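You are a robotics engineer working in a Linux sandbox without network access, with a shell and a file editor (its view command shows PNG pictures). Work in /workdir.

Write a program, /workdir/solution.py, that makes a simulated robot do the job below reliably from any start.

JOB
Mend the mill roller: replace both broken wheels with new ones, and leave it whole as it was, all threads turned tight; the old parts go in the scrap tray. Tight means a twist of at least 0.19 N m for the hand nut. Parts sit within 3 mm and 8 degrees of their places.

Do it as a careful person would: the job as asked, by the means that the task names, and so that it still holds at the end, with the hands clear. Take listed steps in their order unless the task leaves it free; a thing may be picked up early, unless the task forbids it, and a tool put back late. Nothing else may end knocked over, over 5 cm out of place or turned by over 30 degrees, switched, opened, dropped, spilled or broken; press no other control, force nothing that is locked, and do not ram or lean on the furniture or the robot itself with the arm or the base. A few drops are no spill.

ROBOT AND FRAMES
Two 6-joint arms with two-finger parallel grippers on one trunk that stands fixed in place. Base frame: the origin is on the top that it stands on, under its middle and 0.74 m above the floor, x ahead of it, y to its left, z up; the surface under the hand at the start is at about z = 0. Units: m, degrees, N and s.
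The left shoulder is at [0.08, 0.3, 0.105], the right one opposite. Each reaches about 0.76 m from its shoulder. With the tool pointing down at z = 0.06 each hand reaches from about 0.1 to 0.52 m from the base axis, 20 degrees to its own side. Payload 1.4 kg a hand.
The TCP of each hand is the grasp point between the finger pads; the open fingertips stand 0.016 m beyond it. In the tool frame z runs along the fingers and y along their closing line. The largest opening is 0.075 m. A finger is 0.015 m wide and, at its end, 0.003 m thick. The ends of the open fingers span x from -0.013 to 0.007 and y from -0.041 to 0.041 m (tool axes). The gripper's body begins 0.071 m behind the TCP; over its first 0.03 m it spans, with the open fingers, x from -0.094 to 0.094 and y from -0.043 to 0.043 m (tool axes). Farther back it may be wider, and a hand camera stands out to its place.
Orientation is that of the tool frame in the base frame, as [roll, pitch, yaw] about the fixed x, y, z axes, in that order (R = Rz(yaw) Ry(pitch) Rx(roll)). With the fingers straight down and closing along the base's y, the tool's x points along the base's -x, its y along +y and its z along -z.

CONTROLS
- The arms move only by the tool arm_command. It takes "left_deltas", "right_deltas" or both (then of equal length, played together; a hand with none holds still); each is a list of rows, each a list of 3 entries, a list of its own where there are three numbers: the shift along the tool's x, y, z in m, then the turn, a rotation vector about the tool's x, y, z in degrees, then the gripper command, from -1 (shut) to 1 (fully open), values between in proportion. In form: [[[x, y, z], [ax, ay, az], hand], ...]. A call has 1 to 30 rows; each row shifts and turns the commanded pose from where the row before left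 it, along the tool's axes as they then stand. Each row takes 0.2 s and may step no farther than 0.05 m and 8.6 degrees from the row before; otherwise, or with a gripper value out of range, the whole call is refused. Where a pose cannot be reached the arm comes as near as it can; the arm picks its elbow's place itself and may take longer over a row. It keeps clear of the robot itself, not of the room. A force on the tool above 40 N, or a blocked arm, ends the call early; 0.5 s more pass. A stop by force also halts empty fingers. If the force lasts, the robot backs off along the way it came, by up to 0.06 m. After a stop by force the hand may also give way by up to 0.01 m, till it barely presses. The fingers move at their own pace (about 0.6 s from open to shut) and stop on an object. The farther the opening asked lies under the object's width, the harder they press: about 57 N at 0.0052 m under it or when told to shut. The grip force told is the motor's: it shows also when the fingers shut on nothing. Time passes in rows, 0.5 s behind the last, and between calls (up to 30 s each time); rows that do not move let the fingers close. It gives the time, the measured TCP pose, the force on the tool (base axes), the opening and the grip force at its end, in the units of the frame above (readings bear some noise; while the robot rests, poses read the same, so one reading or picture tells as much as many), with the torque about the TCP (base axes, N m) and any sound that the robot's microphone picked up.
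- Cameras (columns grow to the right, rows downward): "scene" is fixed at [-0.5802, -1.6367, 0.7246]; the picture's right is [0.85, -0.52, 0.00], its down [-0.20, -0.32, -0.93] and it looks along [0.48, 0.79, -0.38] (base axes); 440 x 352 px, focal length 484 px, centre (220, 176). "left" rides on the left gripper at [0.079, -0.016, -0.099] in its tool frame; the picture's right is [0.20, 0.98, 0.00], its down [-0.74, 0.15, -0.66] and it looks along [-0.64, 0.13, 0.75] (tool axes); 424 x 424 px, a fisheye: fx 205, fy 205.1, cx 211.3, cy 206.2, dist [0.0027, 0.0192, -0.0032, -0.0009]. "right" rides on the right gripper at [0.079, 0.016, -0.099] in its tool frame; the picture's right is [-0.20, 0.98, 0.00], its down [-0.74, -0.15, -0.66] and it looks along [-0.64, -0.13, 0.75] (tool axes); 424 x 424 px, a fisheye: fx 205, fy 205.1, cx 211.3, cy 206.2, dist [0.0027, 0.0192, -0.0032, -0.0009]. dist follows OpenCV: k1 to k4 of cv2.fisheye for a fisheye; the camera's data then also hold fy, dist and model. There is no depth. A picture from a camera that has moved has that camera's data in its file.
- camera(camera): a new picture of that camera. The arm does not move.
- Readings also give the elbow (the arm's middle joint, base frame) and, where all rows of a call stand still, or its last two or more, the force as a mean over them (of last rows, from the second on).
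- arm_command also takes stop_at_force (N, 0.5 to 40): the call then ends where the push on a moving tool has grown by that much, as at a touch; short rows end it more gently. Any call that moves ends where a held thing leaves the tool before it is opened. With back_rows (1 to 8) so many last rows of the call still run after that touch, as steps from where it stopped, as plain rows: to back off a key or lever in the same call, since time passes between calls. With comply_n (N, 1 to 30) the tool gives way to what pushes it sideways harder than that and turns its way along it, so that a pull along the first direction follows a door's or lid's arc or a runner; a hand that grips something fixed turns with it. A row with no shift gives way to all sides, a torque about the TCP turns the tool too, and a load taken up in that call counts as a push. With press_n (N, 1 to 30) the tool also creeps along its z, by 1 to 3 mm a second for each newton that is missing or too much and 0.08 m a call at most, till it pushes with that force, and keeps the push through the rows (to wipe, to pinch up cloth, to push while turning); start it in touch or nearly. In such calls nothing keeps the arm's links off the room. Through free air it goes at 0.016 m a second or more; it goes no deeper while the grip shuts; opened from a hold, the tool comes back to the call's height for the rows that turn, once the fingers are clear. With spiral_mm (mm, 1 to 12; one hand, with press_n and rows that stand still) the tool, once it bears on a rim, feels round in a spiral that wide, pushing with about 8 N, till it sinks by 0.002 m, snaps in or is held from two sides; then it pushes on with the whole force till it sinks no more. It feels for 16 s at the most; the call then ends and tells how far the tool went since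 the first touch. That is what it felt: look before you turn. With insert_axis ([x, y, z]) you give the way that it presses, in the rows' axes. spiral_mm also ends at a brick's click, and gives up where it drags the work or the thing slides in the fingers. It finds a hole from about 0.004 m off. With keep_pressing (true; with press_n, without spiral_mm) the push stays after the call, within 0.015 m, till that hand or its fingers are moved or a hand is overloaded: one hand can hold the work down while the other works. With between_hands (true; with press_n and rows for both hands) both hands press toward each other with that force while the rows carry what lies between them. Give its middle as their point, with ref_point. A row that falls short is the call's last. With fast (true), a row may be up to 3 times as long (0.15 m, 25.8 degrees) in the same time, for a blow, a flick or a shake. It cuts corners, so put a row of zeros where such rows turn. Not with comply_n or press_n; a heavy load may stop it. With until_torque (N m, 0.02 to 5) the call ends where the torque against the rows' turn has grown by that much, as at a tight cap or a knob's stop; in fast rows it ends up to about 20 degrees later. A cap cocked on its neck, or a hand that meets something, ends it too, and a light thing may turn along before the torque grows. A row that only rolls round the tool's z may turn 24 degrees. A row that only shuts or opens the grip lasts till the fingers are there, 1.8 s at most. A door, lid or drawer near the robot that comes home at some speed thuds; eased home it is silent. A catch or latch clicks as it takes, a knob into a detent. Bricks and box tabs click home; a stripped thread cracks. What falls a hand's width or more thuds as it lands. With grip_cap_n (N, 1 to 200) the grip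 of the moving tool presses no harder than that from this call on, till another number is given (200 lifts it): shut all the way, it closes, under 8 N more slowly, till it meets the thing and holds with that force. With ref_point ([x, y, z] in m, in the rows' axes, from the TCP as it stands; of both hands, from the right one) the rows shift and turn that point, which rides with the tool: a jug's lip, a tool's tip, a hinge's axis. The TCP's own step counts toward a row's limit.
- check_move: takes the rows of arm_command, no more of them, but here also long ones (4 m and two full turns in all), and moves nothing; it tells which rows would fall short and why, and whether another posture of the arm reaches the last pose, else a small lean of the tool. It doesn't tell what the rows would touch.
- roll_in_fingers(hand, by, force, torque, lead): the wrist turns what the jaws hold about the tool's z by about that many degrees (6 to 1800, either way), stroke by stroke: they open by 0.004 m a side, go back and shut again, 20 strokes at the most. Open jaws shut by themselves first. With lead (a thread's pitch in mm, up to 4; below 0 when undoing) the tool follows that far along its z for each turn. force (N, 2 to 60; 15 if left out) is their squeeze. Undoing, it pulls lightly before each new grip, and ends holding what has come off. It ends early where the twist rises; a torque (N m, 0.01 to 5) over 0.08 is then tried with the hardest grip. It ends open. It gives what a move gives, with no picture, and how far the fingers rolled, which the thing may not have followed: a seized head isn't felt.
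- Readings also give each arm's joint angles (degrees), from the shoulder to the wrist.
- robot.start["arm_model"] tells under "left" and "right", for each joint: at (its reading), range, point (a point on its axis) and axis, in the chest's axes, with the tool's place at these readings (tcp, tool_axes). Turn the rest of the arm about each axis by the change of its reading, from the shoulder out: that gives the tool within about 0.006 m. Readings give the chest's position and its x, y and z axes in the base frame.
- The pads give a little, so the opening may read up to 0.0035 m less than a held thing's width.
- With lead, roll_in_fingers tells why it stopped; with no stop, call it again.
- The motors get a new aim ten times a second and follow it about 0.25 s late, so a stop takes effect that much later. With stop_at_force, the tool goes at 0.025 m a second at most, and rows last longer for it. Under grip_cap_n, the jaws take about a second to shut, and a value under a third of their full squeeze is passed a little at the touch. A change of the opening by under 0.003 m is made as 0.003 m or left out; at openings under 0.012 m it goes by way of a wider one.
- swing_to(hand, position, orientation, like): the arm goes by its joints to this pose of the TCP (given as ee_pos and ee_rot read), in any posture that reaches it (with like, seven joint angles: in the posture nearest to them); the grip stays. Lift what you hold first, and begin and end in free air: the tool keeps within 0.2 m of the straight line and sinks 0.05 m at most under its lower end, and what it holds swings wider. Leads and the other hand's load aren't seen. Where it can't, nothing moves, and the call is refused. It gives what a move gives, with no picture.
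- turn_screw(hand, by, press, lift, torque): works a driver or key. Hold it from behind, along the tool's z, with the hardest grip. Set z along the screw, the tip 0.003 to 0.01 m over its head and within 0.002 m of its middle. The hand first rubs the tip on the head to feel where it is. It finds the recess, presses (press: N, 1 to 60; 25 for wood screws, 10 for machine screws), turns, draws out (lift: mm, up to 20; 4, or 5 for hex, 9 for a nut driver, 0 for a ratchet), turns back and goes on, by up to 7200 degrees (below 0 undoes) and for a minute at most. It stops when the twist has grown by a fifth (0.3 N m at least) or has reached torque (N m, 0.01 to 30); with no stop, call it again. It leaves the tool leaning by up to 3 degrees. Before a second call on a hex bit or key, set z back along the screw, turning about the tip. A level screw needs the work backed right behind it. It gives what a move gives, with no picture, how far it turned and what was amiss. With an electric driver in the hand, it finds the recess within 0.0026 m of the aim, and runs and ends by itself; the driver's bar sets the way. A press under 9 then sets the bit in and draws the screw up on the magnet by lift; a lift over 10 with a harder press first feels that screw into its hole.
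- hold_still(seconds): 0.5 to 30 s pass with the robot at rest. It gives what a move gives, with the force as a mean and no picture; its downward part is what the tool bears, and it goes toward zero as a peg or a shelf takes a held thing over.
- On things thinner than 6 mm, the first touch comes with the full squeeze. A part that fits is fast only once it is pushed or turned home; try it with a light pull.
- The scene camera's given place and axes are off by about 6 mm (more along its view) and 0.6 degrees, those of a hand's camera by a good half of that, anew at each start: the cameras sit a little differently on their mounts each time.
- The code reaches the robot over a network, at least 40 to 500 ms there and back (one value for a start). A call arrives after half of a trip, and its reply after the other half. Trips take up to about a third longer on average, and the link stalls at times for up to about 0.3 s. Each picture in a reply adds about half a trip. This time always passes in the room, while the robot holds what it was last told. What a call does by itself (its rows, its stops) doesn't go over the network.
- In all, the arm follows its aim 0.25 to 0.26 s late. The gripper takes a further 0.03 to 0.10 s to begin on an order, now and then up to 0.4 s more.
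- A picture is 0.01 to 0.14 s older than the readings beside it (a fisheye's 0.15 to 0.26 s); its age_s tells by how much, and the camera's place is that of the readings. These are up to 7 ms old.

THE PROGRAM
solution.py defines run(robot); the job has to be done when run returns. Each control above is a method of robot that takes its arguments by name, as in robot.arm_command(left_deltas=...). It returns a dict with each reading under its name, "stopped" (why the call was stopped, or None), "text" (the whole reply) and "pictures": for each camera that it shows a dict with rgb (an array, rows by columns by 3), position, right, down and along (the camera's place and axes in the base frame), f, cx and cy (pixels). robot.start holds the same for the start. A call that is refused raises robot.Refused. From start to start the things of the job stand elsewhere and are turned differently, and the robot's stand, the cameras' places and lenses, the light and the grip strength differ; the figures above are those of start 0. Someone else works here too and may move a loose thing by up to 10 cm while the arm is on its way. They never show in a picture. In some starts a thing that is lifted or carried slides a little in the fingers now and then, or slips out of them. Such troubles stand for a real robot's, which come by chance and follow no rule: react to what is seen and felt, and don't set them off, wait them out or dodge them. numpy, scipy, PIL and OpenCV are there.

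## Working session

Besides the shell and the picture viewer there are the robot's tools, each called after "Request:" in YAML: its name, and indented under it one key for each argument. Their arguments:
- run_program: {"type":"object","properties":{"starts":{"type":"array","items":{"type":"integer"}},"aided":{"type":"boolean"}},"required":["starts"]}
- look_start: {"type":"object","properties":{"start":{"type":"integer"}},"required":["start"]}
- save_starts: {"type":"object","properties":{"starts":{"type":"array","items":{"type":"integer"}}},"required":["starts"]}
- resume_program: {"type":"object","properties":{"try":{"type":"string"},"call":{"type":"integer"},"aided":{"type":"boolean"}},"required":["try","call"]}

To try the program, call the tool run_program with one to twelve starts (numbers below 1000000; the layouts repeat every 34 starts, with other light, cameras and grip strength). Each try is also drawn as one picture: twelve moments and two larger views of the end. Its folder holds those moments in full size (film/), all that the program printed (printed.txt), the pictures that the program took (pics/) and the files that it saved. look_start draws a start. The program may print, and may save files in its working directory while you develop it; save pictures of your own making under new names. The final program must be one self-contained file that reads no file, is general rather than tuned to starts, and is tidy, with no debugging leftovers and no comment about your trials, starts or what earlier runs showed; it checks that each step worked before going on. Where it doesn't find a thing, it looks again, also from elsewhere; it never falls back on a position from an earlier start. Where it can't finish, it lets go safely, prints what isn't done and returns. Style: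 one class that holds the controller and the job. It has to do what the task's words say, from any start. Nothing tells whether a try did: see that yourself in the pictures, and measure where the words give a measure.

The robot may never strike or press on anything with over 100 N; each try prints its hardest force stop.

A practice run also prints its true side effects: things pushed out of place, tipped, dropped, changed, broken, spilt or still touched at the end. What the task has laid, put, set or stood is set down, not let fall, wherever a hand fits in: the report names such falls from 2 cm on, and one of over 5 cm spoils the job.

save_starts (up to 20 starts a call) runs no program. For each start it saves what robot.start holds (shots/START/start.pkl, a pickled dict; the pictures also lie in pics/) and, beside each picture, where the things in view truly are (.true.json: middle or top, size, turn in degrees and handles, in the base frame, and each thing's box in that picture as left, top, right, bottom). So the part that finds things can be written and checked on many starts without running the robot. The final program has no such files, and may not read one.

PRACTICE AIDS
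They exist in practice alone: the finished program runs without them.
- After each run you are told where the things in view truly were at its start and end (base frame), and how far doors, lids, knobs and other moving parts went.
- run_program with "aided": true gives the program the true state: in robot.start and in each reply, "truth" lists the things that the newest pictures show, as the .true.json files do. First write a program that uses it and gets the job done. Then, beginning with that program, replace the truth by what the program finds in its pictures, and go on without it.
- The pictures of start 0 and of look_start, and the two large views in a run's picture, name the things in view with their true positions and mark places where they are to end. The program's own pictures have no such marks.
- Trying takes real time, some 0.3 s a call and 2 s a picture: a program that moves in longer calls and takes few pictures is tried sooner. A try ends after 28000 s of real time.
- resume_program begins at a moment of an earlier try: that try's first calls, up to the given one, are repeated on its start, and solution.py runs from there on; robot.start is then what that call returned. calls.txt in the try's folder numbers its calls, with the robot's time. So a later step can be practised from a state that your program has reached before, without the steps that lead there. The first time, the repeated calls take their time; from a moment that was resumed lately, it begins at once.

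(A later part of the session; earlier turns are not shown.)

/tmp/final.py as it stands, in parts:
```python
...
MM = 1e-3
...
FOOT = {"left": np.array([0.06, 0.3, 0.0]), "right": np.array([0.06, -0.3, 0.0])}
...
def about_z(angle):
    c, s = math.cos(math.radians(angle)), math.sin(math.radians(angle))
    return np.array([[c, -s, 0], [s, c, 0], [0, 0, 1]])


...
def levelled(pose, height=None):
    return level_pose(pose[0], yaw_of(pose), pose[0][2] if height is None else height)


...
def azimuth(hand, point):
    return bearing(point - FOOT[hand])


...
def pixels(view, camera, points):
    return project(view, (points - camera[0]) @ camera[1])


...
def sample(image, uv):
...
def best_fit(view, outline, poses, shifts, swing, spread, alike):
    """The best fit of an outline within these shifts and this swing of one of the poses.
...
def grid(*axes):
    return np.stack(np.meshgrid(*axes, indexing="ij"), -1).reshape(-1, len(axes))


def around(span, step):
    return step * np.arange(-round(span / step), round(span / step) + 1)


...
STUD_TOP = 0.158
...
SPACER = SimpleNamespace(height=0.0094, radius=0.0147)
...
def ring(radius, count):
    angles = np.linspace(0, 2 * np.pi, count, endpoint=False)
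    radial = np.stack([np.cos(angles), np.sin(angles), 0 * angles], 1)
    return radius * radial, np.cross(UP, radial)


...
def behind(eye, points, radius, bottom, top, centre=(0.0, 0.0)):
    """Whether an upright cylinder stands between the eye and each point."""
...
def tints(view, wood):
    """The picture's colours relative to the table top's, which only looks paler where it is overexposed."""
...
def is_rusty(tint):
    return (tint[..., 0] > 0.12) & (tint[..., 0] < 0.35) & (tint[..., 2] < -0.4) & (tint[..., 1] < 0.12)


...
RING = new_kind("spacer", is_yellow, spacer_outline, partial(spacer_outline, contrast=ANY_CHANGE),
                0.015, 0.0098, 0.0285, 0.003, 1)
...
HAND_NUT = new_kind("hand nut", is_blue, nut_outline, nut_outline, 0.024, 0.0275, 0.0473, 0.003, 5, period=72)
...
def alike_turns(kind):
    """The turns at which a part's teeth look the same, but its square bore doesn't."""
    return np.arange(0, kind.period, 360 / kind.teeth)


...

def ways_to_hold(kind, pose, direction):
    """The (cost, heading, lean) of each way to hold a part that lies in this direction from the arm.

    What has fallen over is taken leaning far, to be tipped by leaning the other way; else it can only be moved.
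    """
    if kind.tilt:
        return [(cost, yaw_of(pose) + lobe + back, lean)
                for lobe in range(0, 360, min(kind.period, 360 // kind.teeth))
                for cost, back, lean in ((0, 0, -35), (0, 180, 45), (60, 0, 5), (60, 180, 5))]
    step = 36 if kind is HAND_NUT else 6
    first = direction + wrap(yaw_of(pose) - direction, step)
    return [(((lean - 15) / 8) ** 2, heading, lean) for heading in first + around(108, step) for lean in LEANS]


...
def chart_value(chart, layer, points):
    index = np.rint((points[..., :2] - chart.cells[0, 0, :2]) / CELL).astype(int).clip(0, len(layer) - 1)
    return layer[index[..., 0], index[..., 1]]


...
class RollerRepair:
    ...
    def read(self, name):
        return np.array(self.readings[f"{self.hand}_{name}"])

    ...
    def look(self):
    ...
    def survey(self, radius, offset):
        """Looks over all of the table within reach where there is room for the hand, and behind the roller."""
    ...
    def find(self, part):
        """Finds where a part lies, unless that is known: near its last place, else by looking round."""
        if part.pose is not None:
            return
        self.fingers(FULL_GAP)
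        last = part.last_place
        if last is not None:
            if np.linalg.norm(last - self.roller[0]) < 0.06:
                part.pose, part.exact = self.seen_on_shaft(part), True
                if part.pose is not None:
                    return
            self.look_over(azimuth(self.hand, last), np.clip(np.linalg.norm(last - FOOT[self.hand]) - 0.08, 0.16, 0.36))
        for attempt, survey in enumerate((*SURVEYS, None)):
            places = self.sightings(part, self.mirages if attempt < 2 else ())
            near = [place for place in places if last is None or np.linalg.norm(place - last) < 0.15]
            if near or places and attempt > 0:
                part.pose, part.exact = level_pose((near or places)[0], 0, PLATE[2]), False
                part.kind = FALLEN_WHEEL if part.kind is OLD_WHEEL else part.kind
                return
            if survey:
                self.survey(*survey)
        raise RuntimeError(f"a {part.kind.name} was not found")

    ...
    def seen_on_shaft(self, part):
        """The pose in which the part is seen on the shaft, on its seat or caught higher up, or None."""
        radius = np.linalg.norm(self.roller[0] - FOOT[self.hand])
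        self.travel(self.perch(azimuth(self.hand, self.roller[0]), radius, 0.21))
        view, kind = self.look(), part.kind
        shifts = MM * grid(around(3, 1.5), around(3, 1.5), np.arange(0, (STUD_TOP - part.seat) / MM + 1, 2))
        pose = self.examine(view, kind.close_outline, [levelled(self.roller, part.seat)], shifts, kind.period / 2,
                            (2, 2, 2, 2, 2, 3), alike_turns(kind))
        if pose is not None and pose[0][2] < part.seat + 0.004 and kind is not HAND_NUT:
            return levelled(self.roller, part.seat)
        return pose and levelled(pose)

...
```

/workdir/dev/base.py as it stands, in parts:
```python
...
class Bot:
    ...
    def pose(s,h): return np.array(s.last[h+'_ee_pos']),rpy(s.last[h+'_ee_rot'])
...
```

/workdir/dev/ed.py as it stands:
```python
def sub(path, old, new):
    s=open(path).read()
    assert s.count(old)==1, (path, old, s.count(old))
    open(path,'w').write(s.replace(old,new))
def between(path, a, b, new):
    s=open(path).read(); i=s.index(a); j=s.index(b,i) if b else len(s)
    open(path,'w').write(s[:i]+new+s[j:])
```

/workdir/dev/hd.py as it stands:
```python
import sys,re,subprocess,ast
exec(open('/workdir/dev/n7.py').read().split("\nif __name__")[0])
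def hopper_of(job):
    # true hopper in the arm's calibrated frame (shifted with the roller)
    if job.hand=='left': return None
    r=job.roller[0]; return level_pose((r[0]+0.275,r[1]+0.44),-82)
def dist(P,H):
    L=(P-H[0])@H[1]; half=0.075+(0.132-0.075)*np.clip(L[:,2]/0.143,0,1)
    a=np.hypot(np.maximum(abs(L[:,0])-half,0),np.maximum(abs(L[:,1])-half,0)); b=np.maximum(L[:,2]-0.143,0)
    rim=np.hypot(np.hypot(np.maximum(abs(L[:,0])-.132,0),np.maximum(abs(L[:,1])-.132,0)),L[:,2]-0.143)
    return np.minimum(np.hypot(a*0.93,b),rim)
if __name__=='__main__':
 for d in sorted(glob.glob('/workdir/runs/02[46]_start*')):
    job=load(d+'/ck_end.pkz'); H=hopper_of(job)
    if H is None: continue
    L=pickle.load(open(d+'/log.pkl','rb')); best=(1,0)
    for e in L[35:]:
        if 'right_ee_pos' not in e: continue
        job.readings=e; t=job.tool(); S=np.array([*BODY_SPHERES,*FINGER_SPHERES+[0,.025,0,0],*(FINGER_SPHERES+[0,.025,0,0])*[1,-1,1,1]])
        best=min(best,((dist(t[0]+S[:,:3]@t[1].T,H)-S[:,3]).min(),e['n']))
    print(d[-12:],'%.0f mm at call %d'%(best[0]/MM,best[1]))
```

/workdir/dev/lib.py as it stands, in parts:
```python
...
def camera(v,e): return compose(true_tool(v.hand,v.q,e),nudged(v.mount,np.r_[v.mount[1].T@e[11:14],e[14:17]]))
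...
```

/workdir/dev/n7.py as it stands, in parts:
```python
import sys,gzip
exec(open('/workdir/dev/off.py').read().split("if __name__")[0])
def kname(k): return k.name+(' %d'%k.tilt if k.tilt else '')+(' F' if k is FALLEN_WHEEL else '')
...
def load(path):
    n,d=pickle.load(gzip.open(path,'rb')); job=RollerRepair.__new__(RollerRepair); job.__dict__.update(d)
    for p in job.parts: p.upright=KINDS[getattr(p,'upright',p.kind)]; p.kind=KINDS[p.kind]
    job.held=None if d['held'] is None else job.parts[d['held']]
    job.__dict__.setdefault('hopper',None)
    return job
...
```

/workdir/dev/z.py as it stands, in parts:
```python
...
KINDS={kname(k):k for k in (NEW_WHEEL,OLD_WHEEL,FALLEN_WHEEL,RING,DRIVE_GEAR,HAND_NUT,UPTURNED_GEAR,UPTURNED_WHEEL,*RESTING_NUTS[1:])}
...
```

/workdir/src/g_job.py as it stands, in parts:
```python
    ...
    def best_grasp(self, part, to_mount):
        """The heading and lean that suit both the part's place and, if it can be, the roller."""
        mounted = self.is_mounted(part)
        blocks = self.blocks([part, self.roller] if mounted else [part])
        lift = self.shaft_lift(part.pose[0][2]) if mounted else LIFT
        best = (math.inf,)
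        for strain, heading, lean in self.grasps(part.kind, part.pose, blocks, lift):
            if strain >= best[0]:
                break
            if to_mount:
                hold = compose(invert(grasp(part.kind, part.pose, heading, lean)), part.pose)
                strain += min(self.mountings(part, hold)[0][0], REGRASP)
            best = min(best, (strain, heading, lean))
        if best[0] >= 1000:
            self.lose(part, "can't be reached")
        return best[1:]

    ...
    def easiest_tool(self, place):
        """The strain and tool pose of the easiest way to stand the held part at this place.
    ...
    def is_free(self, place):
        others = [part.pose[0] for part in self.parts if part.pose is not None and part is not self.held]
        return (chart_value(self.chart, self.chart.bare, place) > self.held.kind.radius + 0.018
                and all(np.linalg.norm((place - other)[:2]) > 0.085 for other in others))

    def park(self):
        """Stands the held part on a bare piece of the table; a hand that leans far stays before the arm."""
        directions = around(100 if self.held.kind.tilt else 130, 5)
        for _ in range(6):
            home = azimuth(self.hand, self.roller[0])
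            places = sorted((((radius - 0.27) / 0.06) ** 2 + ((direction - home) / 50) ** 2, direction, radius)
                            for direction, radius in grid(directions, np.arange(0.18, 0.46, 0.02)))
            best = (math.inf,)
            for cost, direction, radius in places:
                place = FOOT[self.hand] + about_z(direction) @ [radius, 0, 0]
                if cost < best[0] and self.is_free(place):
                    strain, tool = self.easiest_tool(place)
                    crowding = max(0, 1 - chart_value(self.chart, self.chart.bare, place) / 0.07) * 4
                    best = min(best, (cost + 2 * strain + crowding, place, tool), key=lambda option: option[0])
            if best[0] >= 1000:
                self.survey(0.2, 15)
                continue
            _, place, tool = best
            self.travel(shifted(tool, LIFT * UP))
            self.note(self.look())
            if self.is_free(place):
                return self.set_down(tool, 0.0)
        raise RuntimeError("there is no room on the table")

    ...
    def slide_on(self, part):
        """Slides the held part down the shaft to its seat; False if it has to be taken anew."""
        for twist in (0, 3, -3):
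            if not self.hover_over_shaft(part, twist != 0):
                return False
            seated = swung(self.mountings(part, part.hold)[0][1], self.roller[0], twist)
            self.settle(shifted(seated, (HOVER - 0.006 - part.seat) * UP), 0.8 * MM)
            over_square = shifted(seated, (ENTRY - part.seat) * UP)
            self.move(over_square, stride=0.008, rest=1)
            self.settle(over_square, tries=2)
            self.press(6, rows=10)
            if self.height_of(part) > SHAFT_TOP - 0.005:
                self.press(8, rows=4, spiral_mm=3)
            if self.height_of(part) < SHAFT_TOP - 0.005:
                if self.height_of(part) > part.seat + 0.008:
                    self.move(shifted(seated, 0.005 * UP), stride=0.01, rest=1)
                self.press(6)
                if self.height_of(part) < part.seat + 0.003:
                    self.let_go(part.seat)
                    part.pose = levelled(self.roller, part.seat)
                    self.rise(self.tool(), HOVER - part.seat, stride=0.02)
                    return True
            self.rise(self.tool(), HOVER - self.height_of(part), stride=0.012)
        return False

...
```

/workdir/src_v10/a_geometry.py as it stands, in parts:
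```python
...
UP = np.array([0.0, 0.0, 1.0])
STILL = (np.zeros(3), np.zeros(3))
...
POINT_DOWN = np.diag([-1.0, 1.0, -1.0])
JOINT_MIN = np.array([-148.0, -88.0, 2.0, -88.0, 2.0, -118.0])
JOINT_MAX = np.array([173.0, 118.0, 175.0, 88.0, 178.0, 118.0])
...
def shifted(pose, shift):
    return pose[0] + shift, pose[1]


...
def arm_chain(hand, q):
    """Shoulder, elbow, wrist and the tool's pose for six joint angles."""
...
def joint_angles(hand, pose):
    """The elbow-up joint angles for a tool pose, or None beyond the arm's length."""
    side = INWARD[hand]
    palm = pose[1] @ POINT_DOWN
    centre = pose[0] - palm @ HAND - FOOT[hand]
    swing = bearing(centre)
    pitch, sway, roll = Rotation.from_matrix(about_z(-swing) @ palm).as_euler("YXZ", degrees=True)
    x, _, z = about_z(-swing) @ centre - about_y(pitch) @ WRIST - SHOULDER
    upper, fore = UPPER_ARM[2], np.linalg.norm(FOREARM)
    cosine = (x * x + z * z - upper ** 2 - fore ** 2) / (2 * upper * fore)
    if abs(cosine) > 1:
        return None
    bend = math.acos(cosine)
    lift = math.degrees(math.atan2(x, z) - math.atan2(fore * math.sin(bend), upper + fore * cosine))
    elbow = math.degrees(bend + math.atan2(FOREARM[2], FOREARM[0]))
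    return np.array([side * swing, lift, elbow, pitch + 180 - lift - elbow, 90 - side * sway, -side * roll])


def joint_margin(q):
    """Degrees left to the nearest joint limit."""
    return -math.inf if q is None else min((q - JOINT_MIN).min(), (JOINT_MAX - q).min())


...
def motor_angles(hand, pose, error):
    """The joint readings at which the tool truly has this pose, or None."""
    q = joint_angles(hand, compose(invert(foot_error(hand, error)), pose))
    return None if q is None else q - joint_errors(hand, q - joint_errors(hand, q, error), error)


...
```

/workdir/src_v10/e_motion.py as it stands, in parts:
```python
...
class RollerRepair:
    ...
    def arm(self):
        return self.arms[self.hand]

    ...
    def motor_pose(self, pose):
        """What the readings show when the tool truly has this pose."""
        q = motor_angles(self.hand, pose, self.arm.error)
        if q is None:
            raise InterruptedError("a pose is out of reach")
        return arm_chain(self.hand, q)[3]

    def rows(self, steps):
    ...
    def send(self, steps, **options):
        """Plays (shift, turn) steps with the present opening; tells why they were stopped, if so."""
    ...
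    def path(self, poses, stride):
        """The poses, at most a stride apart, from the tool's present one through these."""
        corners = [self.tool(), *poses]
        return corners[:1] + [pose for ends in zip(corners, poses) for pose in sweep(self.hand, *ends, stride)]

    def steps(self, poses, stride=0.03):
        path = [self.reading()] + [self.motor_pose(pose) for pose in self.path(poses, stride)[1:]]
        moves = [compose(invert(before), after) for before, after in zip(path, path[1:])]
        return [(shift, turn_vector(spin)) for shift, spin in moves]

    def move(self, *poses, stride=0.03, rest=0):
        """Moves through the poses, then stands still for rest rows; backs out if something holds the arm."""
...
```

```bash
cd /workdir; cat src/d_space.py; cat dev/harness.py
```

```text
# ---------------------------------------------------------------- the chart of the table top

CELL = 0.004
REACH = 0.68


def new_chart(centre):
    """What was last seen at each cell of the table's plane, and from where."""
    side = around(REACH, CELL)
    cells = (grid(side, side, [0.0]) + centre).reshape(len(side), len(side), 3)
    return SimpleNamespace(cells=cells, tint=0 * cells, eyes=cells + UP, seen=np.zeros(cells.shape[:2], bool))


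def chart_value(chart, layer, points):
    index = np.rint((points[..., :2] - chart.cells[0, 0, :2]) / CELL).astype(int).clip(0, len(layer) - 1)
    return layer[index[..., 0], index[..., 1]]


def lifted_cells(chart, where, height):
    """Where the things that were seen at these cells lie, if they are this high."""
    cells, eyes = chart.cells[where], chart.eyes[where]
    return cells + (eyes - cells) * height / eyes[..., 2:]


def disc(radius):
    return (np.linalg.norm(grid(*[around(radius, CELL)] * 2), axis=1) <= radius).reshape(-1, len(around(radius, CELL)))


def note_view(chart, view, wood, hiders):
    """Enters a picture; hiders are the upright cylinders (centre, radius, bottom, top) in the way."""
    eye = view.camera[0]
    shown = np.linalg.norm(chart.cells - eye, axis=-1) < 2.5 * eye[2]
    shown[shown] = within(view.usable, pixels(view, view.camera, chart.cells[shown]))
    for centre, *size in hiders:
        shown[shown] = ~behind(eye, chart.cells[shown], *size, centre[:2])
    chart.tint[shown] = sample(tints(view, wood), pixels(view, view.camera, chart.cells[shown]))
    chart.eyes[shown] = eye
    chart.seen |= shown


def update_distances(chart, known):
    """Each cell's distance from anything but bare table, and from big things that aren't known."""
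    other = ndimage.binary_opening(chart.seen & ~is_table(chart.tint), np.ones((2, 2)))
    chart.bare = CELL * ndimage.distance_transform_edt(chart.seen & ~other)
    strange = other & ~known & ~is_red(chart.tint)
    core = CELL * ndimage.distance_transform_edt(strange) > 0.04
    big = ndimage.binary_dilation(core, np.ones((3, 3)), 18, strange)
    chart.open = CELL * ndimage.distance_transform_edt(~big) if big.any() else np.ones(big.shape)


def patches(chart, kind, known):
    """The places where the chart shows a lone patch of this part's colour and size, the likeliest first."""
    counted = chart.seen & (~known | is_blue(chart.tint) | is_yellow(chart.tint))
    inner, margin, outer = (disc(kind.radius + more) for more in (0, 0.018, 0.034))
    outer &= ~np.pad(margin, (len(outer) - len(margin)) // 2)

    def share(mask, kernel, least):
        hits, total = (cv2.filter2D(layer.astype(np.float32), -1, kernel.astype(np.float32))
                       for layer in (counted & mask, counted))
        return hits / np.maximum(total, least * kernel.sum())

    background = share(is_table(chart.tint) | is_red(chart.tint), outer, 0.3)
    score = cv2.GaussianBlur(share(kind.colour(chart.tint), inner, 0.7) + background - 1, (0, 0), 1)
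    peaks = (score == ndimage.maximum_filter(score, 13)) & (score > 0.25) & (chart.open > 0)
    return list(lifted_cells(chart, peaks, 0.6 * kind.height)[np.argsort(-score[peaks])])


def tray_pose(chart):
    labels, count = ndimage.label(ndimage.binary_opening(chart.seen & is_red(chart.tint), np.ones((2, 2))))
    for label in range(1, count + 1):
        if (labels == label).sum() * CELL ** 2 > 0.01:
            foot, rim = (cv2.convexHull((lifted_cells(chart, labels == label, height)[:, :2] / MM).astype(np.float32))
                         for height in (0, TRAY[2]))
            middle, size, yaw = cv2.minAreaRect(cv2.intersectConvexConvex(foot, rim)[1])
            if np.abs(MM * np.sort(size)[::-1] - 2 * np.array(TRAY[:2])).max() < 0.02:
                return level_pose(MM * np.array(middle), yaw + 90 * (size[0] < size[1]))
    return None


def hopper_pose(views, wood, centre):
    """The hopper has the table's colour; it is known by its rim, a square brighter than all around it."""
    side, near = around(0.95, 2 * CELL), around(0.22, 2 * CELL)
    cells = (grid(side, side, [HOPPER[1]]) + centre).reshape(len(side), len(side), 3)
    spots = [pixels(view, view.camera, cells) for view in views]
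    shown = np.array([within(view.usable, uv) for view, uv in zip(views, spots)])[..., None]
    tint = (shown * [sample(tints(view, wood), uv) for view, uv in zip(views, spots)]).sum(0) / shown.sum(0).clip(1)
    wooden = (np.abs(tint[..., :2]).max(-1) < 0.2) & (tint[..., 2] > -0.6) & shown.any((0, -1))
    bright = (tint[..., 2] - np.abs(tint[..., 1])).clip(-1, 0.5)
    best = 0.14, None
    for yaw in range(0, 90, 4):
        beyond = [(grid(near, near, [0]) @ about_z(yaw + quarter))[:, 0].reshape(len(near), -1) - HOPPER[0]
                  for quarter in range(0, 360, 90)]
        steps = [-np.sign(beyond[k]) * (np.abs(beyond[k]) < 0.025) * (np.maximum(beyond[k - 1], beyond[k - 3]) < -0.02)
                 for k in range(4)]
        inside = np.max(beyond, 0) < -0.01
        score = (np.min([cv2.filter2D(bright, -1, 2 * step / np.abs(step).sum()) for step in steps], 0)
                 - 2 * cv2.filter2D(1.0 - wooden, -1, inside / inside.sum()))
        if score.max() > best[0]:
            best = score.max(), level_pose(cells.reshape(-1, 3)[score.argmax()], yaw)
    return best[1]


# ---------------------------------------------------------------- room for the arm

# Spheres (x, y, z, radius in mm, tool axes) that cover a shut finger and the rest of the hand.
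FINGER_SPHERES = MM * np.array([[4, 2, 14, 2], [-4, 2, 14, 2], [2, 3, 2, 4], [-14, 2, 2, 3], [0, 4, -12, 6],
                                [-26, 3, -12, 4], [-2, 8, -28, 8], [-38, 4, -26, 5], [-4, 14, -48, 11],
                                [-28, 8, -48, 11], [-50, 4, -44, 8], [-4, 14, -64, 11]])
BODY_SPHERES = MM * np.array([*([x, y, -86, 18] for x in (-79, -50, -20, 10, 35) for y in (-28, 0, 28)),
                              [-44, 0, -125, 45], [-44, 0, -170, 45], [45, 0, -125, 20], [72, 0, -150, 30]])
# The robot keeps the line of its upper arm out of a sphere round the right hand's camera and one round
# each shut finger's drive, and the line of its foot out of one round each finger.
CAMERA_ZONE, DRIVE_ZONE, FINGER_ZONE = MM * np.array([[73, 20, -146, 78], [-9, 7, -59, 71], [-6, -2, -15, 66]])
FOOT_LINE = MM * np.linspace([0, -68, 39], [0, 68, 39], 9)
CAMERA_RADIUS = 0.022
LINK_RADIUS = 0.04
# How far an unknown thing may overhang its foot, by height; none stands higher than the last one.
OVERHANG = ((0.0, 0.14, 0.16, 0.2, 0.27, 0.3), (0.0, 0.07, 0.07, 0.0, 0.0, -0.1))


def own_clearance(hand, q, gap):
    """How far the hand is from where the robot would stop it, to keep it clear of its own arm."""
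    shoulder, elbow, _, (tcp, axes) = arm_chain(hand, q)
    upper_arm = np.linspace(shoulder, elbow, 14)
    pairs = [(CAMERA_ZONE * [1, INWARD[hand], 1, 1], upper_arm)]
    pairs += [((zone + [0, gap / 2, 0, 0]) * [1, side, 1, 1], line) for side in (-1, 1)
              for zone, line in ((DRIVE_ZONE, upper_arm), (FINGER_ZONE, FOOT[hand] + FOOT_LINE))]
    return min(np.linalg.norm(tcp + axes @ zone[:3] - line, axis=1).min() - zone[3] for zone, line in pairs)


def block(pose, radius, top, half=(0.0, 0.0)):
    """An upright box with rounded corners that stands on the table."""
    return [*pose[0][:2], *pose[1][:2, 0], *half, radius, top]


def tray_walls(tray):
    return [block(compose(tray, level_pose(side * np.array(middle))), 0.002, TRAY[2], half) for side in (-1, 1)
            for middle, half in (((TRAY[0] - 0.002, 0), (0, TRAY[1])), ((0, TRAY[1] - 0.002), (TRAY[0], 0)))]


def block_distances(points, blocks):
    """The distance of each point from the nearest of the blocks."""
    x, y, cosine, sine, half_x, half_y, radius, top = np.array(blocks).T
    dx, dy = points[:, :1] - x, points[:, 1:2] - y
    aside = np.hypot(np.maximum(np.abs(cosine * dx + sine * dy) - half_x, 0),
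                     np.maximum(np.abs(cosine * dy - sine * dx) - half_y, 0)) - radius
    above = points[:, 2:] - top
    return np.where((aside > 0) & (above > 0), np.hypot(aside, above), np.maximum(aside, above)).min(1)


POLE = [block(level_pose((0, 0)), 0.052, 0.06), block(level_pose((0, 0)), 0.045, 0.11),
        block(level_pose((-0.07, 0)), 0.025, 1.0, (0.065, 0))]


# ---- dev harness
import pickle, os, time
np.set_printoptions(precision=2, suppress=True, linewidth=170)


class Logged:
    def __init__(s, robot, n=0):
        s.r, s.start, s.Refused, s.n, s.log = robot, robot.start, robot.Refused, n, [dict(robot.start)]

    def __getattr__(s, name):
        def f(**k):
            r = getattr(s.r, name)(**k)
            s.n += 1
            d = dict(r); d['call'] = (name, k); d['n'] = s.n
            s.log.append(d)
            return r
        return f


def things(d):
    T = d['truth']
    return T['things'] if isinstance(T, dict) else T


def checkpoint(job, name):
    d = {k: v for k, v in job.__dict__.items() if k != 'robot'}
    pickle.dump((job.robot.n, d), open(f'ck_{name}.pkl', 'wb'))
    print('ck', name, job.robot.n)


def restore(robot, path):
    n, d = pickle.load(open(path, 'rb'))
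    job = RollerRepair.__new__(RollerRepair)
    job.__dict__.update(d)
    job.robot = Logged(robot, n)
    job.robot.log[0] = dict(job.readings)
    return job


def dump(job, **extra):
    pickle.dump(job.robot.log, open('log.pkl', 'wb'))
    pickle.dump(extra, open('extra.pkl', 'wb'))
    checkpoint(job, 'end')


def tell(job, tag=''):
    p, R = job.tool()
    print(tag, 'p', p / MM, 'F', job.read('force'), 'T', job.read('ft_torque'), 'gap %.1f' % (job.read('finger_gap') / MM),
          'g', job.read('grasp_force'), job.readings['stopped'] or '', job.readings.get('sound', '') or '')


def tilt_of(pose):
    return math.degrees(math.acos(np.clip(pose[1][2, 2], -1, 1)))
```

```bash
cd /workdir; cat dev/ed.py; cat > /tmp/e1.py <<'E'
import sys; sys.path.insert(0,'/workdir/dev')
from ed import *
A='/workdir/src/a_geometry.py'
sub(A,'JOINT_MIN = np.array([-148.0, -88.0, 2.0,','JOINT_MIN = np.array([-148.0, -88.0, 28.0,')
sub(A,'"""The elbow-up joint angles for a tool pose, or None beyond the arm\'s length."""','"""The elbow-up joint angles for a tool pose; beyond the arm\'s length, those that stretch toward it."""')
sub(A,'''    cosine = (x * x + z * z - upper ** 2 - fore ** 2) / (2 * upper * fore)
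    if abs(cosine) > 1:
        return None
''','''    cosine = min(max((x * x + z * z - upper ** 2 - fore ** 2) / (2 * upper * fore), -1), 1)
''')
sub(A,'    return -math.inf if q is None else min(','    return min(')
sub(A,'truly has this pose, or None."""','truly has this pose."""')
sub(A,'    return None if q is None else q - joint_errors','    return q - joint_errors')
sub('/workdir/src/e_motion.py','''        q = motor_angles(self.hand, pose, self.arm.error)
        if q is None:
            raise InterruptedError("a pose is out of reach")
        return arm_chain(self.hand, q)[3]
''','''        return arm_chain(self.hand, motor_angles(self.hand, pose, self.arm.error))[3]
''')
sub('/workdir/src/g_job.py','''                    self.move(shifted(seated, 0.005 * UP), stride=0.01, rest=1)
''','''                    self.send(self.steps([shifted(seated, 0.005 * UP)], 0.005) + [STILL], stop_at_force=15)
''')
E
python3 /tmp/e1.py; sed -n 1,25p dev/n7.py; cat /tmp/v1.py
```

```text
def sub(path, old, new):
    s=open(path).read()
    assert s.count(old)==1, (path, old, s.count(old))
    open(path,'w').write(s.replace(old,new))
def between(path, a, b, new):
    s=open(path).read(); i=s.index(a); j=s.index(b,i) if b else len(s)
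    open(path,'w').write(s[:i]+new+s[j:])
import sys,gzip
exec(open('/workdir/dev/off.py').read().split("if __name__")[0])
def kname(k): return k.name+(' %d'%k.tilt if k.tilt else '')+(' F' if k is FALLEN_WHEEL else '')
KINDS={kname(k):k for k in (NEW_WHEEL,OLD_WHEEL,FALLEN_WHEEL,RING,DRIVE_GEAR,HAND_NUT,UPTURNED_GEAR,UPTURNED_WHEEL,*RESTING_NUTS[1:])}
def load(path):
    n,d=pickle.load(gzip.open(path,'rb')); job=RollerRepair.__new__(RollerRepair); job.__dict__.update(d)
    for p in job.parts: p.upright=KINDS[getattr(p,'upright',p.kind)]; p.kind=KINDS[p.kind]
    job.held=None if d['held'] is None else job.parts[d['held']]
    job.__dict__.setdefault('hopper',None)
    return job
def terms(self,pose,blocks,gap):
    q = motor_angles(self.hand, pose, self.arm.error)
    margin = joint_margin(q)
    if q is None: return None
    shoulder, elbow, wrist, read = arm_chain(self.hand, q)
    centres = read[0] + SELF_SPHERES[:, :3] * [1, INWARD[self.hand], 1] @ read[1].T
    own = (np.linalg.norm(centres - np.linspace(shoulder, elbow, 14)[:, None], axis=-1) - SELF_SPHERES[:, 3]).min()
    return q,margin,own/MM,self.risk(pose,blocks,gap)
if __name__=='__main__':
  job=load('/workdir/runs/024_start41/ck_remove0_42.pkz')
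  az=azimuth(job.hand,job.roller[0]); print(az,np.linalg.norm(job.roller[0]-FOOT[job.hand]))
  blocks=job.blocks([job.roller])
  for lean in (0,10,15,20,25,30,35,40):
    print('lean',lean)
    for roll in range(-90,91,15):
exec(open('/workdir/dev/vw.py').read())
import sys
EX=pickle.load(open(sys.argv[1]+'/ex.pkl','rb'))
ims=[]
for v,k,pose,held,sw,got in [EX[int(i)] for i in sys.argv[2:]]:
    o=KINDS[k].outline
    P=o(compose(invert(got),v.camera)[0]).points@got[1].T+got[0]
    ims.append(crop(v,P,45,4))
sheet(ims,4,'/workdir/pics/ex.png')
```

```bash
cd /workdir; cat dev/vw.py | head -30; cat > /tmp/s1.py <<'E'
exec(open('/workdir/dev/vw.py').read())
import glob
rows=[]
for f in sorted(glob.glob('/workdir/runs/055_*/sh.pkl'))[:6]:
    SH=pickle.load(open(f,'rb'))
    r=[]
    for v,wood,roller,parts,n in SH:
        uv=pixels(v,v.camera,roller[0]+0.12*UP).round().astype(int)
        im=np.pad(v.rgb,((60,60),(60,60),(0,0)))[uv[1]+8:uv[1]+112,uv[0]+8:uv[0]+112]
        r.append(cv2.resize(im,None,fx=1.25,fy=1.25,interpolation=cv2.INTER_CUBIC))
    while len(r)<12: r.append(0*r[0])
    rows.append(np.hstack(r))
cv2.imwrite('/workdir/pics/sh.png',np.vstack(rows)[...,::-1])
E
python3 /tmp/s1.py
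```

```text
exec(open('/workdir/dev/hd.py').read().split("\nif __name__")[0])
def view_at(d,job,n,gap=0.075):
    f=pic_files(d,job)[n]; p=json.load(open(f+'.json'))
    v=SimpleNamespace(hand=job.hand,q=joint_angles(job.hand,compose(camera_pose(p),invert(job.arm.mount))),mount=job.arm.mount,gap=gap,
      rgb=cv2.imread(f+'.png')[...,::-1].copy(),dist=np.array(p['dist']),centre=np.array([p['cx'],p['cy']]),focal=np.array([p['f'],p['fy']]),n=n)
    v.camera,v.usable=true_camera(v,job.arm.error),open_mask(v,job.arm.error); return v
import functools
@functools.cache
def _pf(d,hand):
    L=pickle.load(open(d+'/log.pkl','rb')); ns=[e['n'] for e in L[1:] if e['call'][0]=='camera' and e['call'][1]['camera']==hand]
    fs=sorted(glob.glob(f'{d}/pics/*_{hand}.png'),key=lambda f:int(f.split('/')[-1].split('_')[0]))[1:]
    return {n:f[:-4] for n,f in zip(ns,fs)}
def pic_files(d,job): return _pf(d,job.hand)
def pic_numbers(d,job): return list(pic_files(d,job))
def survey_views(d,job):
    T=open(d+'/trace.txt').read().split('\n'); a=[int(l.split()[0]) for l in T if 'calibrate True' in l][0]; b=[int(l.split()[0]) for l in T if 'survey' in l][0]
    return [view_at(d,job,n) for n in pic_numbers(d,job) if a<n<=b]
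def crop(v,P,half=80,scale=3,centre=None):
    uv=pixels(v,v.camera,P); c=(uv.mean(0) if centre is None else centre).astype(int); x0,y0=np.clip(c-half,0,424-2*half)
    im=cv2.resize(v.rgb[y0:y0+2*half,x0:x0+2*half],None,fx=scale,fy=scale,interpolation=cv2.INTER_CUBIC)
    for p in uv: cv2.circle(im,tuple(np.rint((p-[x0,y0]+.5)*scale-.5).astype(int).tolist()),1,(0,255,255),-1)
    return im
def sheet(ims,cols,path):
    ims=list(ims)+[0*ims[0]]*(-len(ims)%cols)
    cv2.imwrite(path,np.vstack([np.hstack(ims[i:i+cols]) for i in range(0,len(ims),cols)])[...,::-1])
```

View /workdir/pics/sh.png

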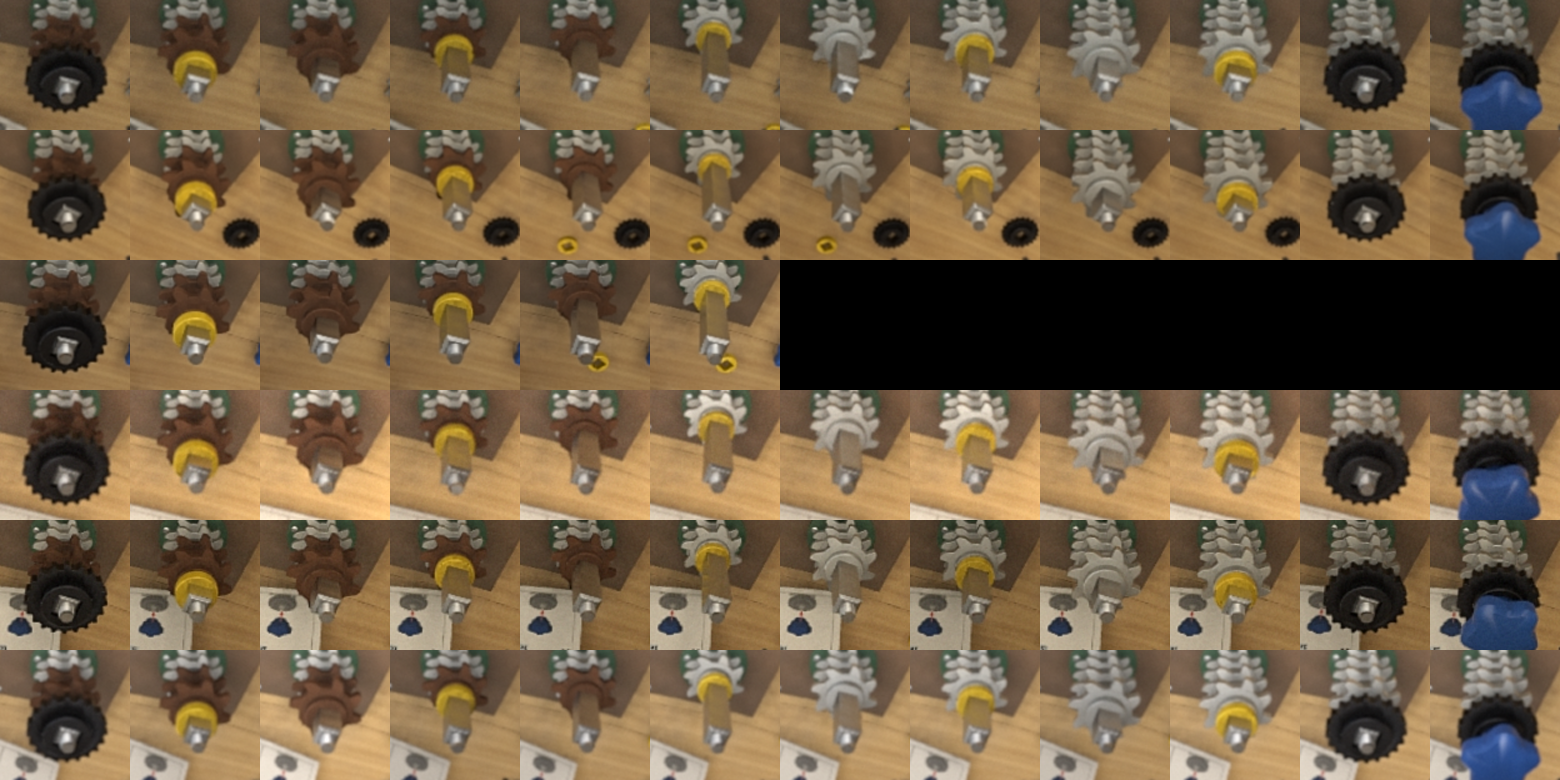

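```bash
cd /workdir; cat > /tmp/s2.py <<'E'
exec(open('/workdir/dev/vw.py').read())
import glob, collections
R=collections.defaultdict(list)
def colour_share(v,wood,colour,pose,r,h):
    pts=pose[0]+(ring(r,32)[0]+h*UP)
    shown=~behind(v.camera[0],pts,0.0105,0,STUD_TOP,pose[0][:2])
    return colour(sample(tints(v,wood),pixels(v,v.camera,pts[shown]))).mean()
for f in sorted(glob.glob('/workdir/runs/055_*/sh.pkl')):
    SH=pickle.load(open(f,'rb'))
    for v,wood,roller,parts,n in SH:
        on=[p for p in parts if p[2]]
        top=max(on,key=lambda p:p[1]) if on else None
        pool=[p for p in parts if not p[2] and p[1]>(top[1] if top else 0) and p[0]!=('new wheel' if n=='remove' else 'broken wheel')]
        nxt=min(pool,key=lambda p:p[1]) if pool else None
        for p,lab in((top,'there'),(nxt,'absent')):
            if p is None: continue
            kind,seat=KINDS[p[0]],p[1]
            shifts = MM * grid(around(3, 1.5), around(3, 1.5), np.arange(0, (STUD_TOP - seat) / MM + 1, 2))
            fit=best_fit(v,kind.close_outline,[levelled(roller,seat)],shifts,kind.period/2,(2,2,2,2,2,3),alike_turns(kind))
            y=colour_share(v,wood,is_yellow,levelled(roller,seat),0.0125,SPACER.height*(kind is RING))
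            own=colour_share(v,wood,kind.colour,fit.pose,0.0125 if kind is RING else 0.019,{'spacer':.0094,'gear':.009,'hand nut':.022}.get(p[0],.0073))
            own0=colour_share(v,wood,kind.colour,levelled(roller,seat),0.0125,SPACER.height*(kind is RING))
            R[p[0],seat,lab].append((fit.share,(fit.pose[0][2]-seat)/MM,y,own,own0))
for k in sorted(R):
    a=np.array(R[k]); print(k,len(a),'share %.2f-%.2f dz %.0f..%.0f yellow %.2f-%.2f own@fit %.2f-%.2f own@seat %.2f-%.2f'%tuple(np.stack([a.min(0),a.max(0)],1).ravel()))
E
python3 /tmp/s2.py
```

```text
('broken wheel', 0.08, 'absent') 9 share 0.25-0.39 dz -3..17 yellow 0.90-1.00 own@fit 0.00-0.00 own@seat 0.00-0.00
('broken wheel', 0.08, 'there') 9 share 0.42-0.52 dz 0..4 yellow 0.00-0.00 own@fit 0.44-0.92 own@seat 0.38-0.90
('broken wheel', 0.1065, 'absent') 9 share 0.29-0.42 dz 2..21 yellow 0.95-1.00 own@fit 0.00-0.12 own@seat 0.00-0.00
('broken wheel', 0.1065, 'there') 9 share 0.50-0.65 dz -0..4 yellow 0.00-0.00 own@fit 0.80-1.00 own@seat 0.52-1.00
('gear', 0.133, 'absent') 17 share 0.29-0.46 dz -3..15 yellow 0.95-1.00 own@fit 0.00-0.08 own@seat 0.00-0.00
('gear', 0.133, 'there') 17 share 0.63-0.80 dz -1..1 yellow 0.00-0.00 own@fit 1.00-1.00 own@seat 1.00-1.00
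('hand nut', 0.1485, 'absent') 17 share 0.05-0.14 dz 4..10 yellow 0.00-0.00 own@fit 0.00-0.00 own@seat 0.00-0.00
('hand nut', 0.1485, 'there') 8 share 0.83-0.96 dz 0..1 yellow 0.00-0.00 own@fit 0.91-1.00 own@seat 0.67-0.86
('new wheel', 0.08, 'there') 8 share 0.58-0.66 dz -1..0 yellow 0.00-0.00 own@fit 0.96-1.00 own@seat 1.00-1.00
('new wheel', 0.1065, 'absent') 8 share 0.29-0.40 dz -2..10 yellow 0.90-1.00 own@fit 0.16-0.48 own@seat 0.00-0.00
('new wheel', 0.1065, 'there') 8 share 0.62-0.76 dz -0..2 yellow 0.00-0.00 own@fit 1.00-1.00 own@seat 1.00-1.00
('spacer', 0.0965, 'absent') 17 share 0.30-0.63 dz 0..40 yellow 0.00-0.00 own@fit 0.00-0.00 own@seat 0.00-0.00
('spacer', 0.0965, 'there') 17 share 0.58-0.70 dz 1..9 yellow 0.95-1.00 own@fit 0.86-1.00 own@seat 0.95-1.00
('spacer', 0.123, 'absent') 17 share 0.32-0.63 dz -4..13 yellow 0.00-0.00 own@fit 0.00-0.00 own@seat 0.00-0.00
('spacer', 0.123, 'there') 17 share 0.51-0.76 dz -1..7 yellow 0.95-1.00 own@fit 0.95-1.00 own@seat 0.95-1.00
```

```bash
cd /workdir; sed -i "s/own=colour_share.*/own=colour_share(v,wood,kind.colour,fit.pose,0.0125,0.004)/; s/own0=colour_share.*/own0=colour_share(v,wood,kind.colour,levelled(roller,seat),0.0125,0.004)/" /tmp/s2.py; python3 /tmp/s2.py; cat > /tmp/s3.py <<'E'
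exec(open('/workdir/dev/vw.py').read())
import glob
for f in sorted(glob.glob('/workdir/runs/055_*/sh.pkl')):
    SH=pickle.load(open(f,'rb'))
    for i,seat in ((2,.1065),(4,.08)):
        v,wood,roller,parts,n=SH[i]
        pts=roller[0]+ring(.0125,32)[0]+(seat+.004)*UP
        pts=pts[~behind(v.camera[0],pts,0.0105,0,STUD_TOP,roller[0][:2])]
        t=sample(tints(v,wood),pixels(v,v.camera,pts)); print(f[-10:-7],t.min(0).round(2),t.max(0).round(2),is_rusty(t).mean().round(2))
E
python3 /tmp/s3.py
```

```text
('broken wheel', 0.08, 'absent') 9 share 0.25-0.39 dz -3..17 yellow 0.90-1.00 own@fit 0.00-0.00 own@seat 0.00-0.00
('broken wheel', 0.08, 'there') 9 share 0.42-0.52 dz 0..4 yellow 0.00-0.00 own@fit 0.81-0.95 own@seat 0.76-1.00
('broken wheel', 0.1065, 'absent') 9 share 0.29-0.42 dz 2..21 yellow 0.95-1.00 own@fit 0.00-0.00 own@seat 0.00-0.00
('broken wheel', 0.1065, 'there') 9 share 0.50-0.65 dz -0..4 yellow 0.00-0.00 own@fit 0.57-0.95 own@seat 0.57-1.00
('gear', 0.133, 'absent') 17 share 0.29-0.46 dz -3..15 yellow 0.95-1.00 own@fit 0.00-0.00 own@seat 0.00-0.00
('gear', 0.133, 'there') 17 share 0.63-0.80 dz -1..1 yellow 0.00-0.00 own@fit 1.00-1.00 own@seat 1.00-1.00
('hand nut', 0.1485, 'absent') 17 share 0.05-0.14 dz 4..10 yellow 0.00-0.00 own@fit 0.00-0.00 own@seat 0.00-0.00
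('hand nut', 0.1485, 'there') 8 share 0.83-0.96 dz 0..1 yellow 0.00-0.00 own@fit 0.95-1.00 own@seat 1.00-1.00
('new wheel', 0.08, 'there') 8 share 0.58-0.66 dz -1..0 yellow 0.00-0.00 own@fit 1.00-1.00 own@seat 1.00-1.00
('new wheel', 0.1065, 'absent') 8 share 0.29-0.40 dz -2..10 yellow 0.90-1.00 own@fit 0.00-0.05 own@seat 0.00-0.00
('new wheel', 0.1065, 'there') 8 share 0.62-0.76 dz -0..2 yellow 0.00-0.00 own@fit 1.00-1.00 own@seat 1.00-1.00
('spacer', 0.0965, 'absent') 17 share 0.30-0.63 dz 0..40 yellow 0.00-0.00 own@fit 0.00-0.00 own@seat 0.00-0.00
('spacer', 0.0965, 'there') 17 share 0.58-0.70 dz 1..9 yellow 0.95-1.00 own@fit 0.95-1.00 own@seat 0.95-1.00
('spacer', 0.123, 'absent') 17 share 0.32-0.63 dz -4..13 yellow 0.00-0.00 own@fit 0.00-0.00 own@seat 0.00-0.00
('spacer', 0.123, 'there') 17 share 0.51-0.76 dz -1..7 yellow 0.95-1.00 own@fit 0.95-1.00 own@seat 1.00-1.00
703 [ 0.1  0.1 -0.9] [ 0.2  0.1 -0.8] 0.81
703 [ 0.1  0.1 -0.9] [ 0.2  0.1 -0.7] 0.9
704 [ 0.1  0.1 -1. ] [ 0.2  0.1 -0.8] 0.95
704 [ 0.1  0.1 -0.9] [ 0.2  0.1 -0.7] 0.9
705 [ 0.1  0.  -0.9] [ 0.2  0.1 -0.7] 1.0
705 [ 0.1  0.  -0.9] [ 0.2  0.1 -0.7] 1.0
706 [ 0.1  0.  -1.2] [ 0.2  0.1 -0.8] 0.95
706 [ 0.1  0.  -1.1] [ 0.2  0.1 -0.8] 0.95
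708 [ 0.1  0.  -1. ] [ 0.2  0.1 -0.7] 0.95
708 [ 0.1  0.  -0.9] [ 0.2  0.1 -0.7] 0.9
709 [ 0.1  0.  -1.2] [ 0.2  0.1 -0.8] 0.95
709 [ 0.1  0.  -1. ] [ 0.2  0.1 -0.8] 0.95
711 [ 0.1  0.  -1.3] [ 0.2  0.1 -0.8] 1.0
711 [ 0.1  0.  -1.2] [ 0.2  0.1 -0.9] 1.0
712 [ 0.1  0.  -1.5] [ 0.2  0.1 -1. ] 0.95
712 [ 0.1  0.  -1.4] [ 0.2  0.1 -1. ] 0.95
713 [ 0.1  0.  -1.2] [ 0.2  0.2 -0.8] 0.57
713 [ 0.1  0.  -1.2] [ 0.2  0.1 -0.8] 0.76
```

```bash
cd /workdir; cat > /tmp/e2.py <<'E'
import sys; sys.path.insert(0,'/workdir/dev')
from ed import *
sub('/workdir/src/cc_colours.py','''def ways_to_hold(''','''def shows_on_shaft(view, wood, kind, pose):
    """Whether a ring round the shaft, within a part at this pose, is seen to have that part's colour."""
    points = pose[0] + ring(0.0125, 32)[0] + 0.004 * UP
    points = points[~behind(view.camera[0], points, 0.0105, 0, STUD_TOP, pose[0][:2])]
    return kind.colour(sample(tints(view, wood), pixels(view, view.camera, points))).mean() > 0.25


def ways_to_hold(''')
F='/workdir/src/f_seeing.py'
between(F,'        view, kind = self.look(), part.kind\n',None,'''        view, kind, seat = self.look(), part.kind, levelled(self.roller, part.seat)
        shifts = MM * grid(around(3, 1.5), around(3, 1.5), np.arange(0, (STUD_TOP - part.seat) / MM + 1, 2))
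        fit = best_fit(view, kind.close_outline, [seat], shifts, kind.period / 2, (2, 2, 2, 2, 2, 3), alike_turns(kind))
        off_seat = kind is HAND_NUT or fit.pose[0][2] > part.seat + 0.011
        if off_seat and fit.share > 0.45 and shows_on_shaft(view, self.wood, kind, fit.pose):
            return levelled(fit.pose)
        return seat if kind is not HAND_NUT and shows_on_shaft(view, self.wood, kind, seat) else None
''')
sub(F,'if np.linalg.norm(last - self.roller[0]) < 0.06:','if np.linalg.norm(last - self.roller[0]) < 0.16:')
G='/workdir/src/g_job.py'
between(G,'    def park(self):','            if best[0] >= 1000:\n                self.survey(0.2','''    def remoteness(self, place):
        """Grows as a place lies far from the roller or from easy reach, or near the table's edge behind the robot."""
        radius = np.linalg.norm(place - FOOT[self.hand])
        aside = azimuth(self.hand, place) - azimuth(self.hand, self.roller[0])
        return ((radius - 0.27) / 0.06) ** 2 + (aside / 50) ** 2 + (max(0, 0.22 - place[0]) / 0.06) ** 2

    def park(self):
        """Stands the held part on a bare piece of the table; a hand that leans far stays before the arm."""
        fan = grid(around(100 if self.held.kind.tilt else 130, 5), np.arange(0.18, 0.46, 0.02))
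        places = sorted((FOOT[self.hand] + about_z(angle) @ [radius, 0, 0] for angle, radius in fan), key=self.remoteness)
        for _ in range(6):
            best = (math.inf,)
            for place in places:
                cost = self.remoteness(place)
                if cost < best[0] and self.is_free(place):
                    strain, tool = self.easiest_tool(place)
                    crowding = max(0, 1 - chart_value(self.chart, self.chart.bare, place) / 0.07) * 4
                    best = min(best, (cost + 2 * strain + crowding, place, tool), key=lambda option: option[0])
''')
sub(G,'''        places = sorted((FOOT[self.hand] + about_z(angle) @ [radius, 0, 0] for angle, radius in fan), key=self.remoteness)
''','''        places = [FOOT[self.hand] + about_z(direction) @ [radius, 0, 0] for direction, radius in fan]
''')
sub(G,'            for place in places:\n                cost =','            for place in sorted(places, key=self.remoteness):\n                cost =')
E
python3 /tmp/e2.py; cat src/*.py > /tmp/final.py; python3 dev/lint.py /tmp/final.py; ./mk.sh dev/z.py dev/z1.py; rm -rf runs/055_*/pics runs/055_*/film; df -h /workdir | tail -1
```

```text
unused: ['__init__']
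dups: []
unused in finger_outline {'eye'}
unused in upturned_wheel_outline {'eye'}
unused in broken_wheel_outline {'eye'}
1883 lines; long: []
[]
/dev/vda        252G  6.3G   75G   8% /
```

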